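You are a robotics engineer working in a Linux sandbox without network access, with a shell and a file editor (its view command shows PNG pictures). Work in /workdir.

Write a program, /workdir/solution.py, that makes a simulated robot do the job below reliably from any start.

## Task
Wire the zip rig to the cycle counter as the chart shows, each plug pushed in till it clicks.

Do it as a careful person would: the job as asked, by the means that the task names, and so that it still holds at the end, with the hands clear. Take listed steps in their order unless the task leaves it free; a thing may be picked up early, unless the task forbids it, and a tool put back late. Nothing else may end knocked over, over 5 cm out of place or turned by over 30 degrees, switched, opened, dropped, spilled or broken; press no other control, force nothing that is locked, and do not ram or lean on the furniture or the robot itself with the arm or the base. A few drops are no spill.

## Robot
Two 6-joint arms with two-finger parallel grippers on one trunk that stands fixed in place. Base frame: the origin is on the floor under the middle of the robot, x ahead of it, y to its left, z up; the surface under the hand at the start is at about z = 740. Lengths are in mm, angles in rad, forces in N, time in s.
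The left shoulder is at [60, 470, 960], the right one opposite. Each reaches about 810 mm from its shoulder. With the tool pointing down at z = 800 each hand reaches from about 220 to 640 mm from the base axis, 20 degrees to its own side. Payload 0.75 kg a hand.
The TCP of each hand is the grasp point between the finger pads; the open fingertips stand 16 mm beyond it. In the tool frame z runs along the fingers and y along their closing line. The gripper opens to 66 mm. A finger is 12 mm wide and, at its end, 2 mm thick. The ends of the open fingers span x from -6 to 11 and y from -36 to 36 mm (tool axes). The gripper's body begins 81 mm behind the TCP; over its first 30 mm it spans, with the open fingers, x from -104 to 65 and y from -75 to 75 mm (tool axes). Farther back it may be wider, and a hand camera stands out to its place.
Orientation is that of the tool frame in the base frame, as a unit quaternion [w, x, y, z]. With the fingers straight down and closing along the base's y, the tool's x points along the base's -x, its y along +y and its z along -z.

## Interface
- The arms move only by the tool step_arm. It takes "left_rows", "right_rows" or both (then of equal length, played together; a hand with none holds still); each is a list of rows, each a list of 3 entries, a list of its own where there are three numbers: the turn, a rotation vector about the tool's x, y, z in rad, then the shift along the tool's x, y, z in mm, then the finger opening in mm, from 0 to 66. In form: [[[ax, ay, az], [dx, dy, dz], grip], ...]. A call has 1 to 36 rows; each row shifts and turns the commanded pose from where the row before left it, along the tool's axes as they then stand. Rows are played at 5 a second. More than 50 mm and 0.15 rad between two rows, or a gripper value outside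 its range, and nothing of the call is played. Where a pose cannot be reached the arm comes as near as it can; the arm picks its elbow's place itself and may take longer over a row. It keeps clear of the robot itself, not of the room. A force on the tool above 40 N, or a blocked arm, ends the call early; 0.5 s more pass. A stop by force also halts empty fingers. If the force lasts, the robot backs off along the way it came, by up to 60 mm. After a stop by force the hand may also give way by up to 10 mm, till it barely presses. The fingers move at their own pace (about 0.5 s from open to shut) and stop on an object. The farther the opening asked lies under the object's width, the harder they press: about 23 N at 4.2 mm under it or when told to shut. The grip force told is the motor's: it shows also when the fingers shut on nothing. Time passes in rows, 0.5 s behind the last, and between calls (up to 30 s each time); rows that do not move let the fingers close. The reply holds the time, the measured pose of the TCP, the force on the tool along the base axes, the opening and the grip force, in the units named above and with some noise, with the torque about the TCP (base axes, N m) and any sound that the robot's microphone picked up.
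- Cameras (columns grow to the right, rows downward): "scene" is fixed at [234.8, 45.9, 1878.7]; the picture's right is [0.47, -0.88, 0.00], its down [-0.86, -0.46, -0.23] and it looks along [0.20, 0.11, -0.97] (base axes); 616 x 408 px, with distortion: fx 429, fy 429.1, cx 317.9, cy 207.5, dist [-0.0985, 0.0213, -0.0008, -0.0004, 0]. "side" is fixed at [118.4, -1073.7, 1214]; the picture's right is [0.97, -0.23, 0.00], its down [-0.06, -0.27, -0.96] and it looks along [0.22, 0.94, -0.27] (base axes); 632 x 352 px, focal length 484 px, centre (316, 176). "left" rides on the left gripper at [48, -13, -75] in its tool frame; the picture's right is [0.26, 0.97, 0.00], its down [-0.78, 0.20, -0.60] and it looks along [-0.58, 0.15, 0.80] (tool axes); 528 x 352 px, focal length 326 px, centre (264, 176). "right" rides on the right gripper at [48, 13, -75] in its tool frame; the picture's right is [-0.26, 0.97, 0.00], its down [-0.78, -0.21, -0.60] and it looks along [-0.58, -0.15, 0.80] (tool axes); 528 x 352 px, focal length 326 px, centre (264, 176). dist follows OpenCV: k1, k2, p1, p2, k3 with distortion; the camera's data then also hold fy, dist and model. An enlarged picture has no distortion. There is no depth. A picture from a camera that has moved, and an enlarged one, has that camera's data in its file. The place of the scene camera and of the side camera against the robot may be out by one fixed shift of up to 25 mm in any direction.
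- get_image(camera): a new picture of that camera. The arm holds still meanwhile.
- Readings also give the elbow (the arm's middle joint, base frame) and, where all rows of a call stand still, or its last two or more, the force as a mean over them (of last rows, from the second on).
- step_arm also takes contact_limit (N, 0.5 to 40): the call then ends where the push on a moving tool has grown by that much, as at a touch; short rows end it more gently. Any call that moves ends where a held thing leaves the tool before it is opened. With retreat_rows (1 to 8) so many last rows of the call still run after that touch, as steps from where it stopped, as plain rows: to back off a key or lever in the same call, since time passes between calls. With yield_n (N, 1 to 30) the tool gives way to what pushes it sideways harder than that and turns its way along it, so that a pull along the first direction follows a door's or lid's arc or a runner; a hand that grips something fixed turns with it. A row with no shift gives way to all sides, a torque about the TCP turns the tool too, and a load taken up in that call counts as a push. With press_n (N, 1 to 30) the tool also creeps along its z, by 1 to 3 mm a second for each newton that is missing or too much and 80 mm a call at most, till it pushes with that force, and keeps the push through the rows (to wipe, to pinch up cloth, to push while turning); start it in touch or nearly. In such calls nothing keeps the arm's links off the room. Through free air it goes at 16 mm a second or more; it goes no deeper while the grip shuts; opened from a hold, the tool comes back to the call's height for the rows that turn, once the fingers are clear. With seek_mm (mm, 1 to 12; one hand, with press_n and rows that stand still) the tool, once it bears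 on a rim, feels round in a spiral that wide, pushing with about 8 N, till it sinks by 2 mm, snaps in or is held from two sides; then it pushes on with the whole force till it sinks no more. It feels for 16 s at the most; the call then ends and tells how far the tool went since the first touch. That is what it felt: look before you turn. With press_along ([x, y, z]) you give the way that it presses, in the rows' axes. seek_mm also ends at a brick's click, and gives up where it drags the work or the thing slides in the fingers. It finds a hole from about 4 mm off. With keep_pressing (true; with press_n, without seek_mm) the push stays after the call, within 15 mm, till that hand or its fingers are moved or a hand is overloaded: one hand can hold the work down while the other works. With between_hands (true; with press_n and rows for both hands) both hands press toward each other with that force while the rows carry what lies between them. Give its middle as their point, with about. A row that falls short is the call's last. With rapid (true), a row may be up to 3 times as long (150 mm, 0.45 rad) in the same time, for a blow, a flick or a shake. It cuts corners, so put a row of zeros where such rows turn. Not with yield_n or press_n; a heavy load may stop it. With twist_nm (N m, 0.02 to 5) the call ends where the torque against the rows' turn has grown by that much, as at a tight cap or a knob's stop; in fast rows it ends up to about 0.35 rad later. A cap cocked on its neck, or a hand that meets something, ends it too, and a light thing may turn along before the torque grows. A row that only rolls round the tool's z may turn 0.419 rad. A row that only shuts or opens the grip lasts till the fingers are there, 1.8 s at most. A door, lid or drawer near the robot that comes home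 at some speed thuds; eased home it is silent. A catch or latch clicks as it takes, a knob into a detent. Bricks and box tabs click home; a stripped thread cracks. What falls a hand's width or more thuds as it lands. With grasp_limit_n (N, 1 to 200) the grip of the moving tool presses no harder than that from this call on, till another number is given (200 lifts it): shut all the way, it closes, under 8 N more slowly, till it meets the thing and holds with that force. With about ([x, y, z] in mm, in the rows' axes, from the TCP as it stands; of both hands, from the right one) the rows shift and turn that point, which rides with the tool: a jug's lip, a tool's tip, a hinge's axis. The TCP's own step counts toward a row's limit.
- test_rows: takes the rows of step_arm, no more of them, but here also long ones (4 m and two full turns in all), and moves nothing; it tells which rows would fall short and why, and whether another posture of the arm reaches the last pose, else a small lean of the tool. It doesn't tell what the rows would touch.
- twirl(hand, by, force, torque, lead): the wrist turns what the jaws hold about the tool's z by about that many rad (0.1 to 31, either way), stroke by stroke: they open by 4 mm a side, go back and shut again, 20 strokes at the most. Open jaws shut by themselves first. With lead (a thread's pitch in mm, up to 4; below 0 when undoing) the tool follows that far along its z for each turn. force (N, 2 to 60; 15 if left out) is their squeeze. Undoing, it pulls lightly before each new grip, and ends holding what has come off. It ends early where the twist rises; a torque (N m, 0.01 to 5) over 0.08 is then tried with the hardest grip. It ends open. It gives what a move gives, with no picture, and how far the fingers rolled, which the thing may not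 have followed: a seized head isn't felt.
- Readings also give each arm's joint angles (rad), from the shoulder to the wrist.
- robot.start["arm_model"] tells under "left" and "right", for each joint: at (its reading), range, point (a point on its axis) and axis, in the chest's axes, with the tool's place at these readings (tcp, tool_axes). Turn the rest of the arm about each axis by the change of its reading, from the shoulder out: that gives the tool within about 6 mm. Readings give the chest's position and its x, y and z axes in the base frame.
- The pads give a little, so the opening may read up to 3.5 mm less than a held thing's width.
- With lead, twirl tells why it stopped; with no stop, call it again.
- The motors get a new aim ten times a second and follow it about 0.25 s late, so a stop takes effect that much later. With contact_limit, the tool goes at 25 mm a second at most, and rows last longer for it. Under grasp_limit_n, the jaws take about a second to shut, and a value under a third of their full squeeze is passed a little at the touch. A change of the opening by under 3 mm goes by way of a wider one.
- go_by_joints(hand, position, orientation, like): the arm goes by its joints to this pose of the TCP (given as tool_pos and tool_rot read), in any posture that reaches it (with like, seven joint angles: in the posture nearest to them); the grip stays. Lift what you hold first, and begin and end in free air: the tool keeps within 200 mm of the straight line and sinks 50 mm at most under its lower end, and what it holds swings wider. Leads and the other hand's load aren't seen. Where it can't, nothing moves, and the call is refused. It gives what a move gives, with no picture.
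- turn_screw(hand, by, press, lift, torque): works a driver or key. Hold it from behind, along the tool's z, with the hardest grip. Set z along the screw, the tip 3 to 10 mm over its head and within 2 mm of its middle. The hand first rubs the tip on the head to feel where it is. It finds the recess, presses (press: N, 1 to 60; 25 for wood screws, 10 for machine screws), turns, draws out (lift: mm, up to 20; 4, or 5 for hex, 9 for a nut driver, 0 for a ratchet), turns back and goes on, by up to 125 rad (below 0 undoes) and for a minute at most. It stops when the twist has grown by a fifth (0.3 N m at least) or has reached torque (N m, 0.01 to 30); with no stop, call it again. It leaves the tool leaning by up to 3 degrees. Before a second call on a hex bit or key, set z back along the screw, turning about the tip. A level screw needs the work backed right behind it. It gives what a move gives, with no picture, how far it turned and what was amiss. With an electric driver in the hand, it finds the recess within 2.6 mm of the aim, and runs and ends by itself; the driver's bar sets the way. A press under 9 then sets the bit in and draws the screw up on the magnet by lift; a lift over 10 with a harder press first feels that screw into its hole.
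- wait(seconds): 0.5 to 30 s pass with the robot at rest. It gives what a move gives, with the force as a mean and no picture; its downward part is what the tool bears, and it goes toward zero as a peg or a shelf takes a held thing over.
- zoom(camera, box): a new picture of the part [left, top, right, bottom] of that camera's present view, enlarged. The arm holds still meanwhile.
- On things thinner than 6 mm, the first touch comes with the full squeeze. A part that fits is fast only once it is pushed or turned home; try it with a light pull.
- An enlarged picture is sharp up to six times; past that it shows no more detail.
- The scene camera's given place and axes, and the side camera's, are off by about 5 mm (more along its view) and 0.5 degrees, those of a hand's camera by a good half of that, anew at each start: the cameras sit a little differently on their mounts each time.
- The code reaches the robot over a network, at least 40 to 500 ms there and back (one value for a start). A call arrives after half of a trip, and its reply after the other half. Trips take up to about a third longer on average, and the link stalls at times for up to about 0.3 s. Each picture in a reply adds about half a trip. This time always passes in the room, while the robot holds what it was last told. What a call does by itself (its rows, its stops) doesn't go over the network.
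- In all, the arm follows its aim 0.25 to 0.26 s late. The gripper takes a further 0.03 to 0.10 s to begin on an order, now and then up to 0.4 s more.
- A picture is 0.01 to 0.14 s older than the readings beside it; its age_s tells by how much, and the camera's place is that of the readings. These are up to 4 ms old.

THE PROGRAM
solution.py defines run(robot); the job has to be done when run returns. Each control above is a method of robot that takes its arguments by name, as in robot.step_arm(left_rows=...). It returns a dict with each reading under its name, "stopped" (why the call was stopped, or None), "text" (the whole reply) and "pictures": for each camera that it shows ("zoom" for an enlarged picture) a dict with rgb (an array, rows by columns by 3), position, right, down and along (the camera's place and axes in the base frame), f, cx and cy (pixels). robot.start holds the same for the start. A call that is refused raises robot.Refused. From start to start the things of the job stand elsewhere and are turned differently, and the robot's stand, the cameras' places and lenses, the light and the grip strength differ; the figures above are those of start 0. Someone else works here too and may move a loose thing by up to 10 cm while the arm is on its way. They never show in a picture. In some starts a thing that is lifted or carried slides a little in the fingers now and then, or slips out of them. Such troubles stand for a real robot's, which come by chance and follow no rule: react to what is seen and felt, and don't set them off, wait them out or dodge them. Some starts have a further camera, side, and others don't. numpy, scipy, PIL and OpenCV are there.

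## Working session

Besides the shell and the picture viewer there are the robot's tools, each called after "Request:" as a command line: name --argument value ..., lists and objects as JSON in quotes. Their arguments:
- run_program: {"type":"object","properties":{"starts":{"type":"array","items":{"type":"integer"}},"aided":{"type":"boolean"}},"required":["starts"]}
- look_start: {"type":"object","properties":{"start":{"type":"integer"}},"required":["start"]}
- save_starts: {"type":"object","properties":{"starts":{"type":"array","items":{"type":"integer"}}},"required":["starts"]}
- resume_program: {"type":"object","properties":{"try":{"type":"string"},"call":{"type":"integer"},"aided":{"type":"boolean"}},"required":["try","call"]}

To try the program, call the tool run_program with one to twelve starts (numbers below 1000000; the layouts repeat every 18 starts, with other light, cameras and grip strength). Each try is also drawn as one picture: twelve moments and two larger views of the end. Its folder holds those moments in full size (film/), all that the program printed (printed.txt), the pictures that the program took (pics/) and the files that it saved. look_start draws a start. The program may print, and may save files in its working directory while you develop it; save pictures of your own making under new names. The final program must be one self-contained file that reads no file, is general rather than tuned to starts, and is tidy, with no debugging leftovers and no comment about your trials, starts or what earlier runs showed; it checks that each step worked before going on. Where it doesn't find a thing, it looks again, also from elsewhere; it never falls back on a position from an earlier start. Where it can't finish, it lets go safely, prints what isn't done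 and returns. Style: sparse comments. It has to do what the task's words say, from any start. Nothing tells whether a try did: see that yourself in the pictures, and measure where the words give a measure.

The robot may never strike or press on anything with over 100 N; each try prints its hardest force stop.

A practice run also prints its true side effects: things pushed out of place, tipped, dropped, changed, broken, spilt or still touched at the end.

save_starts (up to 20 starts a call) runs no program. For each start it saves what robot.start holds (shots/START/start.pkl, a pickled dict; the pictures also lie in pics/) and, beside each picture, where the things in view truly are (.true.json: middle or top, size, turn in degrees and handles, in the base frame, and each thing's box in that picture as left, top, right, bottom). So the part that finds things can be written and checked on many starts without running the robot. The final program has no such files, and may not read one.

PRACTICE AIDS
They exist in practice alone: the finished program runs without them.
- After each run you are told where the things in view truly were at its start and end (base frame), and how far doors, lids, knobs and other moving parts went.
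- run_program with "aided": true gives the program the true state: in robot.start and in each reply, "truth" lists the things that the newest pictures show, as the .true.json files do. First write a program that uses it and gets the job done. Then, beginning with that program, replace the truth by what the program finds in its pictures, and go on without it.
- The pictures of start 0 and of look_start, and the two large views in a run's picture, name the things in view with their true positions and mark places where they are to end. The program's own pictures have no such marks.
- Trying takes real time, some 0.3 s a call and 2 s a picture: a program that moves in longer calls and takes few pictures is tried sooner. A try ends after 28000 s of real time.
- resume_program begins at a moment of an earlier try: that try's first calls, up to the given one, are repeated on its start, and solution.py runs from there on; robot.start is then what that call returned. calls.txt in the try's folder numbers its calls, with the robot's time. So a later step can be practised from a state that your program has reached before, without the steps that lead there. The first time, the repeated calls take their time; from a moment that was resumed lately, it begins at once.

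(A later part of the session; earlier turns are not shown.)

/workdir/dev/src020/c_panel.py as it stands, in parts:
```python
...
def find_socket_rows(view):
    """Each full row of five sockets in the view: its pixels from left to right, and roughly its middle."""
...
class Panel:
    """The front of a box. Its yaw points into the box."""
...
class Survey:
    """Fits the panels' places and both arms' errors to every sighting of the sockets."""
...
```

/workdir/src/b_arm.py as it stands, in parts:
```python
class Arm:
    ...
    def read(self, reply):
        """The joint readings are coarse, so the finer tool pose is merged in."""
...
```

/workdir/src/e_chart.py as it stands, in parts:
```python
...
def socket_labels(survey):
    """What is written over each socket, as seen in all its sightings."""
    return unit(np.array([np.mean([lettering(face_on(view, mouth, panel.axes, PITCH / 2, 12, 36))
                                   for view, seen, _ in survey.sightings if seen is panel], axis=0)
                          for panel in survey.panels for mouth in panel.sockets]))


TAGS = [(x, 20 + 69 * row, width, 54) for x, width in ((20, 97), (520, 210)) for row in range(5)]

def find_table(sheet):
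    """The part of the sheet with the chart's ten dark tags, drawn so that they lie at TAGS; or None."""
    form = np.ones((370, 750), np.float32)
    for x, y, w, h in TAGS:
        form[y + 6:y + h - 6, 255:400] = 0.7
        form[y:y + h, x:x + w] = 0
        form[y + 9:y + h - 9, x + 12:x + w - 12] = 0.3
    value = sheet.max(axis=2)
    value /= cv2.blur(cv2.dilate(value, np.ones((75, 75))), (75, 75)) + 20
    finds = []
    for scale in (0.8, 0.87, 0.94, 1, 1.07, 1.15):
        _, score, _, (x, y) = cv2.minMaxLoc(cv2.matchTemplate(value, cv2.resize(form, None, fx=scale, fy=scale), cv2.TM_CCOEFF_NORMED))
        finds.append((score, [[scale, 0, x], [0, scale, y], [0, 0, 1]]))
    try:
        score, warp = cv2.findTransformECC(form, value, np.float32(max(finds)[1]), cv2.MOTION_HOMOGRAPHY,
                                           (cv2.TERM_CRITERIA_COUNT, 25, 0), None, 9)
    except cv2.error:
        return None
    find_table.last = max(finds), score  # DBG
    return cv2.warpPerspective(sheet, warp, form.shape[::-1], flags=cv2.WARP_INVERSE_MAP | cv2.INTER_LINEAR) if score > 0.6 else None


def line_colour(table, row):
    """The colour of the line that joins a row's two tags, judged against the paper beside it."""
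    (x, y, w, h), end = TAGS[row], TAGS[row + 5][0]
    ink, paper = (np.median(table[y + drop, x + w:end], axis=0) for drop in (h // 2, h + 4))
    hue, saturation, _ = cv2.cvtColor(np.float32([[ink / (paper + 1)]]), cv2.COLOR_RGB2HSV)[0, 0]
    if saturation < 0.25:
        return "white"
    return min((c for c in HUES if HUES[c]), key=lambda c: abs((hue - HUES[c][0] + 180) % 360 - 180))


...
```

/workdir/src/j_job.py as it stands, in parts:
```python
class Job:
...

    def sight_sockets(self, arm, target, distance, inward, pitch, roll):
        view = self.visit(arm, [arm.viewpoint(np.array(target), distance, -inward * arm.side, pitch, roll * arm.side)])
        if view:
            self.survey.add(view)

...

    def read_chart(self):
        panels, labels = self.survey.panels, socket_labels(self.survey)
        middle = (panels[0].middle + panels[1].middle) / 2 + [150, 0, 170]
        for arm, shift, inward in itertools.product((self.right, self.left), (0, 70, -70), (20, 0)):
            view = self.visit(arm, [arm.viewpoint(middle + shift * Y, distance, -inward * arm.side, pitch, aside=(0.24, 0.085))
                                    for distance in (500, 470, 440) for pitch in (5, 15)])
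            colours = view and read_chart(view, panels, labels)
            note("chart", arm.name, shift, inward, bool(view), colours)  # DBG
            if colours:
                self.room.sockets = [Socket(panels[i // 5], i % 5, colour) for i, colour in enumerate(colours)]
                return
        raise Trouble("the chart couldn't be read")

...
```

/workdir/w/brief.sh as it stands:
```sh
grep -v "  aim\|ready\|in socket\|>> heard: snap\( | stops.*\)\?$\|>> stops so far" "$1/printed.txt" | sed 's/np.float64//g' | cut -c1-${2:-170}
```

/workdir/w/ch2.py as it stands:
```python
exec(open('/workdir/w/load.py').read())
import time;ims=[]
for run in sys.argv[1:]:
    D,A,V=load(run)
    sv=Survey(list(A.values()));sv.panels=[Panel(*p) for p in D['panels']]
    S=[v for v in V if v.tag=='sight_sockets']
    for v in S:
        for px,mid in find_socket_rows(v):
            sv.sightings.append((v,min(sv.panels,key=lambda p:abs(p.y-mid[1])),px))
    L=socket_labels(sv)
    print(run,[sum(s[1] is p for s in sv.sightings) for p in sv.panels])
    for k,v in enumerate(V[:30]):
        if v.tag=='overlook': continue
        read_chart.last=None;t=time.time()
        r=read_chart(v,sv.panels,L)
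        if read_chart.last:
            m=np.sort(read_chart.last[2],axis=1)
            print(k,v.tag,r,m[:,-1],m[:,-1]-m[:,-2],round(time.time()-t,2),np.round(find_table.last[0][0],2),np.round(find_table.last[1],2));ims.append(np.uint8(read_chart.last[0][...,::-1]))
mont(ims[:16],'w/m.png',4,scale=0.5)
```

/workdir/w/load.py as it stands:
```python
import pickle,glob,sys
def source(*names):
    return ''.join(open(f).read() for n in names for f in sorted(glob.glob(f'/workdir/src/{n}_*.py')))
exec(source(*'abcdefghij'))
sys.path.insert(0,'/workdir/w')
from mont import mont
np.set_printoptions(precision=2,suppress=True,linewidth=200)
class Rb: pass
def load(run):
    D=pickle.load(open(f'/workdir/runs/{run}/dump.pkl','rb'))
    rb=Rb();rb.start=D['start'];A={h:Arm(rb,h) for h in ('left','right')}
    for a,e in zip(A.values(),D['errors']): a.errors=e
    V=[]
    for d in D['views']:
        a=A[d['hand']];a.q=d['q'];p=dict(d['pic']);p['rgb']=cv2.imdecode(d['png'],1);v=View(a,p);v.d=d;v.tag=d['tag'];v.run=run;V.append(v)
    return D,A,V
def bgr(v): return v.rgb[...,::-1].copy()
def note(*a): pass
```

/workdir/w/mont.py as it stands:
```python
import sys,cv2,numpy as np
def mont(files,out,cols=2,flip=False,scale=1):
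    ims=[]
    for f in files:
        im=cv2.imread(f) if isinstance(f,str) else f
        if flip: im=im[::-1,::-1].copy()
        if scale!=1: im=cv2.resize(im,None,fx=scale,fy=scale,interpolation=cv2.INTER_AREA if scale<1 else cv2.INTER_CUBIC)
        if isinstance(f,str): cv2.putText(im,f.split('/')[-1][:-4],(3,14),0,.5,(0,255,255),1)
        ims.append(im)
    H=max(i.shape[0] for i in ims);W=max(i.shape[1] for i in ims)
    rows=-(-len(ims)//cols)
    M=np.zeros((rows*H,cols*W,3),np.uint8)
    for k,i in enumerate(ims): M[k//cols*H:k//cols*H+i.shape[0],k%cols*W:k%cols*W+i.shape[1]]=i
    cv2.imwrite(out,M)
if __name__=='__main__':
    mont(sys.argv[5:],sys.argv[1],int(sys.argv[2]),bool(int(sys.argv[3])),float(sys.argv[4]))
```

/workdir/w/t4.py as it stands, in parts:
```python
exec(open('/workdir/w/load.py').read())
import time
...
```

```bash
cd /workdir && for s in 1 16 13; do echo "#### $s"; sh w/brief.sh runs/024_start$s | grep -v "roll\|width\|down\| gap \| pre \| hold "; done
```

```text
#### 1
[31] sightings left 3 6
[59] sightings right 0 8
[62] chart right 0 20 True None
[65] chart right 0 0 True ['red', 'yellow', 'green', 'white', 'orange', 'yellow', 'white', 'red', 'orange', 'green']
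[97] [('white', array([ 267. , -195.2,  747.1]), -100, (1.0)), ('red', array([ 323.2, -264.2,  746.6]), -92, (0.95)), ('green', array([ 398.9, -274.6,  746.7]), -97, (1.0
[97] == 4 orange [401.8 276.9 746.6] 85 [517.3  98.6 780. ]
[103] grip left 0 [30.  0.] True 1.4 clutter 0.0
[133] == 2 green [482.7 366.6 746.6] 82 [516.3 188.6 780. ]
[140] grip left 0 [ 30. -15.] True 4.07 clutter 0.01
[174] == 3 white [385.7 431.4 746.9] 84 [516.8 143.6 780. ]
[181] grip left 0 [30.  0.] True 1.23 clutter 0.02
[213] == 0 red [346.8 382.5 746.7] 83 [515.4 278.6 780. ]
[220] grip left 0 [30.  0.] True 0.75 clutter 0.0
[255] == 4 green [ 398.9 -274.6  746.7] -97 [ 519.8 -211.2  780. ]
[264] grip right 0 [30.  0.] True 0.96 clutter 0.01
[296] == 3 orange [ 348.3 -395.6  746.8] -103 [ 519.4 -166.2  780. ]
[303] grip right 0 [30.  0.] True 1.12 clutter 0.0
[337] == 2 red [ 322.9 -258.5  746.7] -92 [ 519.1 -121.2  780. ]
[344] grip right 0 [30.  0.] True 1.28 clutter 0.0
[376] == 1 white [ 263.3 -254.4  747. ] -79 [518.7 -76.2 780. ]
[383] grip right 0 [30. -8.] True 3.05 clutter 0.0
[413] == 0 yellow [ 225.3 -350.8  746.8] -87 [518.3 -31.2 780. ]
[420] grip right 0 [ 22. -15.] True 9.13 clutter 0.0
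[451] == 1 yellow [191.9 295.7 746.6] 93 [515.9 233.6 780. ]
[461] grip left 32 [ 0. 18.] False 15.33 clutter 0.18
[468] spot [285.  335.5 747. ] 67.7
[471] laid [-1.1  0.5  1.3] 5.0 [-2.2  0.6  3.2]
[473] == 1 yellow [285.  335.5 747. ] 68 [515.9 233.6 780. ]
[480] grip left 0 [22.  0.] True 1.27 clutter 0.0
All ten plugs are home.
seated [True, True, True, True, True, True, True, True, True, True] cpu 26.824593839
#### 16
[41] sightings left 3 9
[68] sightings right 0 7
[71] chart right 0 20 True None
[74] chart right 0 0 True None
[77] chart right 70 20 True None
[77] chart right 70 0 False None
[80] chart right -70 20 True ['red', 'yellow', 'green', 'white', 'orange', 'yellow', 'white', 'red', 'orange', 'green']
[112] [('white', array([ 275.9, -186.8,  746.7]), -98, (0.99)), ('yellow', array([ 197.8, -198.1,  746.7]), -103, (1.0)), ('orange', array([ 414.3, -314.6,  746.7]), -92,
[112] == 2 green [472.3 369.6 746.7] 92 [521.1 235.8 780. ]
[118] grip left 0 [22. -8.] True 2.85 clutter 0.01
[150] == 4 orange [431.1 330.4 746.8] 89 [520.9 145.8 780. ]
[157] grip left 0 [30.  0.] True 1.21 clutter 0.01
[189] == 3 white [366.4 449.2 747. ] 82 [521.  190.8 780. ]
[196] grip left 0 [30.  0.] True 1.05 clutter 0.0
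[228] == 3 orange [ 414.3 -314.6  746.7] -92 [ 524.3 -119.6  780. ]
[237] grip right 0 [30.  0.] True 1.3 clutter 0.0
[267] == 4 green [ 493.9 -292.2  746.9] -96 [ 524.4 -164.6  780. ]
[274] grip right 0 [22.  8.] True 3.1 clutter 0.0
[307] == 2 red [ 211.8 -337.4  746.6] -99 [524.3 -74.6 780. ]
[314] grip right 0 [  0. -15.] False 11.0 clutter 0.0
[319] spot [ 285. -367.  747.] -75.0
[322] laid [ 0.6 -1.1  1.3] 13.0 [1.1 1.5 3.4]
[324] == 2 red [ 285. -367.  747.] -75 [524.3 -74.6 780. ]
[331] grip right 0 [30.  0.] True 1.47 clutter 0.0
[361] == 0 yellow [ 197.9 -198.2  746.6] -102 [524.2  15.4 780. ]
[368] grip right -29 [ 15. -24.] False 15.8 clutter 0.0
   [373] >> right hand out of reach, approached as far as the arm can: row 4 (row 4: the arm would meet the robot's body; short by 3.0 mm and 0.0 rad)
yellow plug: the right hand fell short of its aim
[381] == 1 white [ 265.  -275.6  746.8] -85 [524.2 -29.6 780. ]
[387] grip right 0 [30. -8.] True 3.25 clutter 0.0
[416] == 0 red [308.5 300.1 746.7] 82 [521.3 325.8 780. ]
[426] grip left 0 [22.  0.] True 0.99 clutter 0.0
[461] == 0 yellow [ 193.3 -197.7  746.7] -97 [524.2  15.4 780. ]
[471] grip right 32 [  0. -30.] False 17.39 clutter 0.09
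yellow plug: it isn't where it was seen
[478] == 0 yellow [ 193.7 -196.8  746.8] -96 [524.2  15.4 780. ]
[484] grip right -29 [  0. -30.] False 20.0 clutter 0.0
[491] spot [ 285.  -196.1  747. ] -75.0
[494] laid [-0.1  0.2  1.8] 3.6 [-5.2 -6.5  4.9]
[496] == 1 yellow [257.8 440.1 746.7] 88 [521.2 280.8 780. ]
[506] grip left 0 [30.  8.] True 2.33 clutter 0.0
[541] == 0 yellow [ 285.  -196.1  747. ] -75 [524.2  15.4 780. ]
[551] grip right 0 [22.  0.] True 2.6 clutter 0.0
All ten plugs are home.
seated [True, True, True, True, True, True, True, True, True, True] cpu 30.741264924
#### 13
[34] sightings left 3 6
[62] sightings right 0 8
[65] chart right 0 20 True None
[68] chart right 0 0 True ['red', 'yellow', 'green', 'white', 'orange', 'yellow', 'white', 'red', 'orange', 'green']
[100] [('white', array([ 238. , -325.8,  746.8]), -88, (1.0)), ('green', array([ 361.6, -279.3,  746.9]), -90, (0.99)), ('orange', array([ 448.4, -236.6,  746.6]), -93, (
[100] == 2 green [362.8 368.8 746.9] 89 [523.4 185.1 780. ]
[106] grip left 0 [30.  0.] True 1.07 clutter 0.0
[140] == 4 orange [470.1 410.2 746.8] 87 [523.7  95.1 780. ]
[147] grip left 0 [30.  0.] True 1.4 clutter 0.0
[178] == 0 red [331.7 232.2 746.6] 87 [523.  275.1 780. ]
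[185] grip left 0 [30.  0.] True 0.76 clutter 0.0
[220] == 3 orange [ 448.4 -236.6  746.6] -93 [ 523.4 -169.9  780. ]
[229] grip right 0 [22.  8.] True 3.08 clutter 0.01
[262] == 4 green [ 360.7 -324.2  746.7] -97 [ 523.4 -214.9  780. ]
[269] grip right 0 [30.  0.] True 0.96 clutter 0.0
[304] == 2 red [ 303.4 -275.8  746.8] -92 [ 523.4 -124.9  780. ]
[311] grip right 0 [30.  0.] True 1.29 clutter 0.0
[342] == 3 white [212.9 319.9 747. ] 100 [523.5 140.1 780. ]
[352] grip left 0 [22. 15.] True 7.18 clutter 0.28
[383] == 1 yellow [206.7 225.6 746.6] 92 [523.2 230.1 780. ]
[390] grip left 32 [ 0. 18.] False 13.6 clutter 0.02
[397] spot [285.  224.9 747. ] 75.0
[400] laid [-2.2  1.5 -0.1] 4.7 [-4.1  3.7  3.5]
[402] == 1 white [ 237.7 -326.1  746.9] -88 [523.4 -79.9 780. ]
[412] grip right 0 [ 0. -8.] False 9.6 clutter 0.0
[417] spot [ 285.  -320.9  747. ] -75.0
[420] laid [-2.9 -0.4  1.1] 13.0 [-1.9 -1.3  3.4]
[422] == 1 white [ 285.  -320.9  747. ] -75 [523.4 -79.9 780. ]
[429] grip right 0 [30.  0.] True 1.45 clutter 0.0
[459] == 0 yellow [ 213.7 -414.9  746.8] -90 [523.4 -34.9 780. ]
[466] grip right 0 [ 22. -15.] True 7.09 clutter 0.0
[496] == 1 yellow [285.  224.9 747. ] 75 [523.2 230.1 780. ]
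[506] grip left 0 [22.  0.] True 1.28 clutter 0.0
All ten plugs are home.
seated [True, True, True, True, True, True, True, True, True, True] cpu 26.466862576
```

```bash
cd /workdir && sed -n '/^\[176\]/,/^\[235\]/p' runs/024_start10/printed.txt | sed 's/np.float64//g' | grep -v "stops so far: ., the hardest at .* N$" | cut -c1-200; cat > w/sv.py <<'E'
exec(open('/workdir/w/load.py').read())
D,A,V=load(sys.argv[1]);lo,hi=int(sys.argv[2]),int(sys.argv[3]);ims=[]
for v in V:
    if lo<=v.d['n']<=hi:
        im=cv2.rotate(bgr(v),cv2.ROTATE_180);cv2.putText(im,'%d %s'%(v.d['n'],v.tag),(3,16),0,.6,(0,255,255),2);ims.append(im)
        if len(sys.argv)>4: print(v.d['n'],[(c,np.round(p).tolist(),round(y),t) for c,p,y,t in v.d['truth'] if c==sys.argv[4]],'tcp',v.tcp,'w',v.d['width'])
mont(ims,'w/m.png',3)
E
python3 w/sv.py 024_start10 165 234 red
```

```text
[176] hold 0.64 [ 28.   -2.6 -18.5] [ -3.8 -14.4   0.6] ring [ 0.   0.1 -0.4]
[180]   ready [-0.3  0.1  0. ] [-6.2 -8.   1.2] [ 0.9  0.8  1.1 -0.2  1.   1. ]
[181]   aim 5.0 f 0 -> 5.1 off [-0.  -0.   0.8] [ 0.1 -0.  -0.1] F [-10.8 -12.4   1.7] w 12.9
[182]   aim 8.1 f 0 -> 8.0 off [-0.   0.7 -0.2] [ 0.1 -0.  -0. ] F [-11.7 -12.5   1.1] w 12.9
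[183]   aim 11.0 f 0 -> 10.4 off [ 0.  -0.4  0.2] [ 0.1 -0.  -0.1] F [-11.6 -12.9   0. ] w 12.9
[184]   aim 13.4 f 0 -> 13.1 off [-0.   0.3  0.4] [-0.2 -0.  -0. ] F [ -9.8 -11.6   0.4] w 12.9
[185]   aim 16.1 f 0 -> 15.3 off [0.  0.3 0.2] [-0.2  0.1  0. ] F [-12.6 -13.2   0.6] w 12.9
[186]   aim 18.3 f 0 -> 17.5 off [ 0.1  0.5 -0.2] [-0.2  0.1  0. ] F [-12.8 -13.9   0.2] w 12.9
[187]   aim 20.5 f 0 -> 20.0 off [0.1 0.  0.8] [-0.2  0.1  0.1] F [-12.5 -13.5  -0.1] w 12.9
[188]   aim 23.0 f 0 -> 22.1 off [0.1 0.1 0.4] [-0.2  0.1  0.1] F [-14.1 -12.5   0.8] w 12.9
[189]   aim 25.1 f 0 -> 24.1 off [ 0.  -0.1  0.3] [-0.2  0.1  0. ] F [-12.7 -13.2   0.8] w 12.9
[190]   aim 27.1 f 2 -> 26.5 off [-0.1 -0.2  0.4] [-0.  -0.2  0.3] F [-17.2 -14.    2.6] w 12.9
[191]   aim 29.5 f 2 -> 26.6 off [-0.1  0.6 -0.8] [-0.2 -0.1  0.4] F [-16.7 -14.5   3.3] w 12.9
[192]   aim 29.6 f 4 -> 26.7 off [-0.1  0.7 -1.1] [-0.3 -0.1  0.5] F [-17.8 -11.    2.2] w 12.9
[193]   aim 29.7 f 6 -> 26.9 off [-0.4  0.6 -1.4] [-0.8 -0.6  0.7] F [-14.6  -3.5   2.8] w 12.9
[194]   aim 29.9 f 8 -> 27.1 off [-0.5  0.6 -1.4] [-0.9 -0.8  0.7] F [-11.8   3.4   2.7] w 12.9
[195]   aim 30.1 f 10 -> 27.4 off [-0.6  0.6 -1.6] [-1.  -0.9  0.9] F [-17.7  -0.1   4.2] w 12.9
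[196]   aim 30.4 f 12 -> 27.5 off [-0.6  0.6 -1.7] [-1.  -0.9  0.9] F [-17.2   4.4   3.4] w 12.9
   [197] >> stops so far: 1 | stopped in row 2 (right hand): the arm was blocked; the commanded pose is now the measured one
red plug: stopped in row 2 (right hand): the arm was blocked; the commanded pose is now the measured one
[198]    in socket red [((0.61), (23.7)), ((0.58), (21.4)), ((0.63), (18.9))]
   [199] >> stops so far: 1
   [200] >> stops so far: 1
[201]    in socket red [((0.0), (30.0)), ((0.0), (22.0)), ((0.0), (14.0))]
   [202] >> stops so far: 1
red plug: it isn't home
   [203] >> stops so far: 1
   [206] >> stops so far: 1
   [207] >> stops so far: 1
[208] == 2 red [476.8 -48.3 746.7] -18 [520.1 -25.1 780. ]
   [210] >> stops so far: 1
   [212] >> stops so far: 1
   [214] >> stops so far: 1
[214] grip right 0 [30.  0.] True 9.04 clutter 0.32
[215] pre 0.97 [476.1 -48.6 747.3] [-0.3 -0.2  0.5] -0.71
   [216] >> stops so far: 1
   [217] >> stops so far: 1
   [218] >> stops so far: 1
[218] gap 172.82
   [219] >> stops so far: 1
[219] down [ 1.1  2.5 -3.2] [-8.9 -8.5  4.9]
   [220] >> stops so far: 1
[220] width 13.1
   [221] >> stops so far: 1
[221] roll 0 1.65
   [223] >> stops so far: 2, the hardest at 40 N | stopped in row 4 (right hand): the force on the tool passed its limit at 40 N (the readings are from after the stop); the commanded pose is now the m
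red plug: stopped in row 4 (right hand): the force on the tool passed its limit at 40 N (the readings are from after the stop); the commanded pose is now the measured one
[226] laid [ 5.8  5.1 13.1] 12.8 [-0.5 -1.5  6.5]
[235] == 1 white [ 282.8 -151.8  746.8] -108 [519.6  19.9 780. ]
168 [('red', [351.0, 508.0, 747.0], 89, 90), ('red', [341.0, -158.0, 747.0], -91, 90)] tcp [ 339.68 -123.55  791.83] w 23.1
176 [('red', [352.0, 522.0, 747.0], 89, 90), ('red', [462.0, -27.0, 780.0], 0, 90)] tcp [446.97 -26.75 793.22] w 12.9
198 [('red', [352.0, 522.0, 747.0], 89, 90), ('red', [487.0, -24.0, 800.0], 0, 76)] tcp [475.51 -24.41 815.74] w 12.9
201 [('red', [352.0, 523.0, 747.0], 89, 90), ('red', [487.0, -51.0, 747.0], -18, 90)] tcp [470.67 -25.12 868.58] w 19.4
208 [('red', [352.0, 523.0, 747.0], 89, 90), ('red', [487.0, -51.0, 747.0], -18, 90)] tcp [364.56 -12.76 928.91] w 65.7
211 [('red', [352.0, 523.0, 747.0], 89, 90), ('red', [487.0, -51.0, 747.0], -18, 90)] tcp [359.94 -38.76 985.56] w 65.7
215 [('red', [352.0, 523.0, 747.0], 89, 90), ('red', [487.0, -51.0, 747.0], -18, 90)] tcp [452.34 -40.07 795.37] w 23.0
```

View /workdir/w/m.png

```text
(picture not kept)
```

```bash
cd /workdir && cat > w/ch4.py <<'E'
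exec(open('/workdir/w/load.py').read())
ims=[]
for run in sys.argv[1:]:
    D,A,V=load(run)
    sv=Survey(list(A.values()));sv.panels=[Panel(*p) for p in D['panels']]
    for v in [v for v in V if v.tag=='sight_sockets']:
        for px,mid in find_socket_rows(v):
            sv.sightings.append((v,min(sv.panels,key=lambda p:abs(p.y-mid[1])),px))
    L=socket_labels(sv)
    for v in V:
        if v.tag!='read_chart': continue
        read_chart.last=find_table.last=None
        r=read_chart(v,sv.panels,L)
        print(run,v.d['n'],bool(r),find_table.last and (np.round(find_table.last[0][0],2),np.round(find_table.last[1],2)),end=' ')
        if read_chart.last:
            m=np.sort(read_chart.last[2],axis=1);print(m[:,-1],(m[:,-1]-m[:,-2]).min().round(2),len(set(read_chart.last[1])),end='')
        print()
        im=cv2.rotate(bgr(v),cv2.ROTATE_180);cv2.putText(im,'%s %d %s'%(run[9:],v.d['n'],bool(r)),(3,16),0,.6,(0,255,255),2);ims.append(im)
mont(ims,'w/m.png',4,scale=0.72)
E
python3 w/ch4.py 024_start1 024_start10 024_start13 024_start16; sh w/brief.sh runs/024_start16 | sed -n '/^\[361\]/,/^\[381\]/p;/^\[461\]/,/^\[496\]/p'; grep -h " gap " runs/024_*/printed.txt | awk '$3<25' | tr '\n' ' '
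```

```text
024_start1 62 False (np.float64(0.63), np.float64(0.68)) [0.92 0.89 0.88 0.96 0.85 0.4  0.49 0.51 0.39 0.44] 0.01 5
024_start1 65 True (np.float64(0.65), np.float64(0.79)) [0.95 0.92 0.9  0.98 0.9  0.9  0.88 0.92 0.92 0.9 ] 0.28 5
024_start10 71 False (np.float64(0.59), np.float64(0.66)) [0.96 0.93 0.94 0.98 0.91 0.26 0.35 0.42 0.33 0.34] 0.02 5
024_start10 74 False (np.float64(0.61), np.float64(0.69)) [0.97 0.91 0.88 0.97 0.93 0.25 0.37 0.41 0.3  0.38] 0.0 5
024_start10 77 False (np.float64(0.6), np.float64(0.67)) [0.96 0.94 0.95 0.98 0.91 0.3  0.34 0.4  0.34 0.33] 0.01 5
024_start10 80 False (np.float64(0.54), np.float64(0.69)) [0.94 0.93 0.93 0.44 0.5  0.96 0.93 0.94 0.97 0.97] 0.09 5
024_start10 85 False (np.float64(0.56), np.float64(0.64)) [0.95 0.96 0.94 0.98 0.92 0.23 0.33 0.37 0.33 0.32] 0.0 5
024_start10 88 True (np.float64(0.6), np.float64(0.77)) [0.95 0.95 0.9  0.98 0.93 0.86 0.96 0.92 0.95 0.96] 0.4 5
024_start13 65 False (np.float64(0.62), np.float64(0.68)) [0.92 0.92 0.91 0.96 0.81 0.32 0.46 0.47 0.39 0.37] 0.0 5
024_start13 68 True (np.float64(0.64), np.float64(0.79)) [0.95 0.9  0.88 0.98 0.85 0.82 0.96 0.92 0.96 0.94] 0.28 5
024_start16 71 False (np.float64(0.62), np.float64(0.68)) [0.95 0.94 0.94 0.99 0.88 0.29 0.4  0.42 0.34 0.36] 0.0 5
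024_start16 74 False (np.float64(0.61), np.float64(0.67)) [0.96 0.94 0.89 0.99 0.88 0.28 0.38 0.4  0.35 0.36] 0.0 5
024_start16 77 False (np.float64(0.61), np.float64(0.66)) [0.97 0.92 0.91 0.99 0.92 0.35 0.41 0.47 0.35 0.41] 0.02 5
024_start16 80 True (np.float64(0.6), np.float64(0.75)) [0.94 0.91 0.9  0.99 0.92 0.91 0.96 0.91 0.86 0.88] 0.36 5
[361] == 0 yellow [ 197.9 -198.2  746.6] -102 [524.2  15.4 780. ]
[368] grip right -29 [ 15. -24.] False 15.8 clutter 0.0
[370] pre 0.99 [ 194.2 -196.2  745.4] [ 0.1  0.6 -1.4] 0.3
[372] gap -10.1
   [373] >> right hand out of reach, approached as far as the arm can: row 4 (row 4: the arm would meet the robot's body; short by 3.0 mm and 0.0 rad)
yellow plug: the right hand fell short of its aim
[381] == 1 white [ 265.  -275.6  746.8] -85 [524.2 -29.6 780. ]
[461] == 0 yellow [ 193.3 -197.7  746.7] -97 [524.2  15.4 780. ]
[471] grip right 32 [  0. -30.] False 17.39 clutter 0.09
[473] pre 0.45 [ 196.2 -195.3  747.7] [1.9 1.2 0.9] -12.13
yellow plug: it isn't where it was seen
[478] == 0 yellow [ 193.7 -196.8  746.8] -96 [524.2  15.4 780. ]
[484] grip right -29 [  0. -30.] False 20.0 clutter 0.0
[486] pre 1.0 [ 196.5 -193.5  747.9] [2.4 2.6 1.1] -0.98
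[488] gap 8.68
[489] down [ 1.   1.3 -1.8] [ 3.6 -0.5  8.4]
[490] width 3.6
[491] spot [ 285.  -196.1  747. ] -75.0
[494] laid [-0.1  0.2  1.8] 3.6 [-5.2 -6.5  4.9]
[496] == 1 yellow [257.8 440.1 746.7] 88 [521.2 280.8 780. ]
[385] gap 12.77 [422] gap -1.27 [465] gap 2.44 [483] gap 9.92 [245] gap 24.23 [395] gap 4.54 [530] gap -9.32 [572] gap 8.33 [355] gap 11.62 [394] gap 10.18 [414] gap 7.62 [431] gap 9.58 [469] gap 7.08 [508] gap 11.88 [316] gap 6.43 [334] gap 9.69 [372] gap -10.1 [389] gap 13.68 [488] gap 8.68 [509] gap 10.96 [553] gap 9.83 
```

View /workdir/w/m.png

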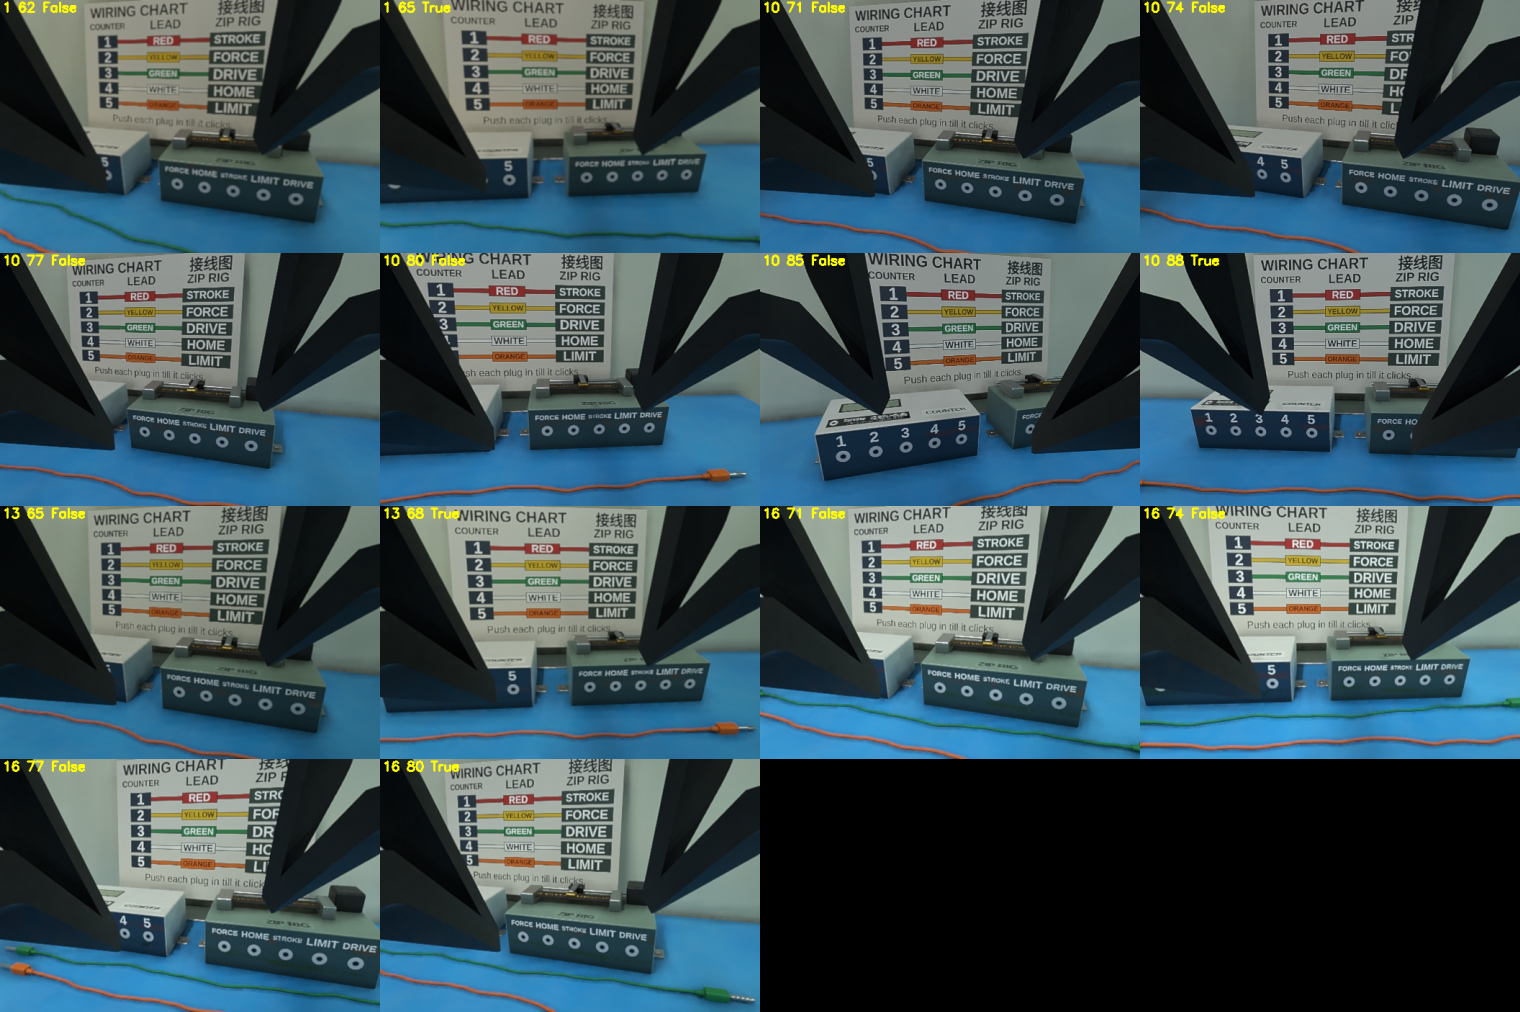

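```bash
cd /workdir && python3 - <<'E'
s=open('src/e_chart.py').read()
a=s.index('def find_table');b=s.index('def line_colour')
s=s[:a]+'''def find_table(sheet):
    """The part of the sheet with the chart's ten dark tags, drawn so that they lie at TAGS; or None."""
    form = np.ones((370, 750), np.float32)
    for x, y, w, h in TAGS:
        form[y + 6:y + h - 6, 255:400] = 0.5
        form[y:y + h, x:x + w] = 0
    value = sheet.max(axis=2)
    value /= cv2.blur(cv2.dilate(value, np.ones((75, 75))), (75, 75)) + 20
    value = cv2.morphologyEx(value, cv2.MORPH_OPEN, np.ones((3, 35)))  # wipes the lettering
    finds = []
    for scale in 1.03 ** np.arange(-7, 6):
        scores = cv2.matchTemplate(value, cv2.resize(form, None, fx=scale, fy=scale), cv2.TM_CCOEFF_NORMED)
        _, score, _, (x, y) = cv2.minMaxLoc(scores)
        finds.append((score, [[scale, 0, x], [0, scale, y], [0, 0, 1]]))
    try:
        score, warp = cv2.findTransformECC(form, value, np.float32(max(finds)[1]), cv2.MOTION_HOMOGRAPHY,
                                           (cv2.TERM_CRITERIA_COUNT, 30, 0), None, 9)
    except cv2.error:
        return None
    find_table.last = max(finds), score  # DBG
    return cv2.warpPerspective(sheet, warp, form.shape[::-1], flags=cv2.WARP_INVERSE_MAP | cv2.INTER_LINEAR)


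'''+s[b:]
open('src/e_chart.py','w').write(s)
E
python3 w/ch4.py 024_start1 024_start10 024_start13 024_start16;python3 w/ch2.py 020_start0 020_start1 020_start6 | cut -c1-260 | grep -v None
```

```text
024_start1 62 False (np.float64(0.8), np.float64(0.85)) [0.92 0.9  0.88 0.96 0.87 0.84 0.8  0.89 0.59 0.89] 0.17 5
024_start1 65 True (np.float64(0.84), np.float64(0.91)) [0.95 0.92 0.89 0.98 0.9  0.9  0.88 0.92 0.92 0.9 ] 0.28 5
024_start10 71 True (np.float64(0.81), np.float64(0.87)) [0.97 0.94 0.93 0.98 0.91 0.95 0.96 0.94 0.97 0.97] 0.41 5
024_start10 74 False (np.float64(0.74), np.float64(0.79)) [0.96 0.9  0.88 0.96 0.93 0.25 0.37 0.41 0.29 0.38] 0.0 5
024_start10 77 True (np.float64(0.85), np.float64(0.93)) [0.96 0.93 0.93 0.98 0.93 0.94 0.96 0.93 0.97 0.97] 0.42 5
024_start10 80 False (np.float64(0.78), np.float64(0.84)) [0.94 0.93 0.92 0.44 0.5  0.96 0.92 0.94 0.98 0.97] 0.09 5
024_start10 85 True (np.float64(0.82), np.float64(0.88)) [0.94 0.94 0.93 0.98 0.91 0.88 0.91 0.88 0.87 0.95] 0.36 5
024_start10 88 True (np.float64(0.85), np.float64(0.93)) [0.94 0.95 0.89 0.98 0.93 0.86 0.96 0.92 0.96 0.96] 0.4 5
024_start13 65 True (np.float64(0.84), np.float64(0.89)) [0.94 0.91 0.9  0.96 0.84 0.87 0.94 0.92 0.95 0.91] 0.31 5
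024_start13 68 True (np.float64(0.85), np.float64(0.93)) [0.95 0.9  0.88 0.98 0.86 0.82 0.96 0.91 0.96 0.94] 0.28 5
024_start16 71 True (np.float64(0.85), np.float64(0.91)) [0.97 0.92 0.92 0.99 0.92 0.89 0.96 0.92 0.95 0.95] 0.36 5
024_start16 74 True (np.float64(0.86), np.float64(0.93)) [0.95 0.9  0.89 0.99 0.94 0.88 0.91 0.92 0.95 0.93] 0.35 5
024_start16 77 False (np.float64(0.75), np.float64(0.8)) [0.96 0.92 0.9  0.99 0.91 0.39 0.35 0.54 0.3  0.45] 0.0 5
024_start16 80 True (np.float64(0.83), np.float64(0.9)) [0.94 0.91 0.89 0.98 0.91 0.91 0.96 0.91 0.86 0.88] 0.36 5
020_start0 [2, 15]
16 sight_sockets ['red', 'yellow', 'green', 'white', 'orange', 'yellow', 'white', 'red', 'orange', 'green'] [0.98 0.93 0.89 0.99 0.92 0.95 0.96 0.95 0.98 0.97] [0.52 0.42 0.38 0.61 0.45 0.52 0.51 0.5  0.63 0.5 ] 0.79 0.8 0.88
21 sight_sockets ['red', 'yellow', 'green', 'white', 'orange', 'yellow', 'white', 'red', 'orange', 'green'] [0.94 0.89 0.93 0.99 0.93 0.94 0.97 0.97 0.98 0.98] [0.46 0.37 0.44 0.6  0.46 0.5  0.57 0.51 0.63 0.54] 0.78 0.75 0.86
020_start1 [3, 14]
3 sight_sockets ['red', 'yellow', 'green', 'white', 'orange', 'yellow', 'white', 'red', 'orange', 'green'] [0.97 0.92 0.91 0.99 0.91 0.82 0.86 0.9  0.91 0.8 ] [0.51 0.41 0.37 0.55 0.41 0.33 0.43 0.32 0.49 0.19] 0.73 0.77 0.84
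15 sight_sockets ['red', 'yellow', 'green', 'white', 'orange', 'yellow', 'white', 'red', 'orange', 'green'] [0.93 0.89 0.87 0.95 0.86 0.86 0.9  0.88 0.93 0.88] [0.35 0.39 0.29 0.51 0.38 0.36 0.4  0.31 0.54 0.27] 0.69 0.81 0.86
20 sight_sockets ['red', 'yellow', 'green', 'white', 'orange', 'yellow', 'white', 'red', 'orange', 'green'] [0.94 0.88 0.89 0.98 0.65 0.87 0.91 0.89 0.92 0.91] [0.44 0.4  0.32 0.42 0.12 0.36 0.44 0.33 0.52 0.34] 0.72 0.78 0.84
020_start6 [1, 15]
16 sight_sockets ['red', 'yellow', 'green', 'white', 'orange', 'yellow', 'white', 'red', 'orange', 'green'] [0.97 0.91 0.9  0.97 0.89 0.93 0.95 0.9  0.96 0.91] [0.53 0.41 0.38 0.55 0.39 0.49 0.5  0.45 0.61 0.41] 0.74 0.76 0.84
```

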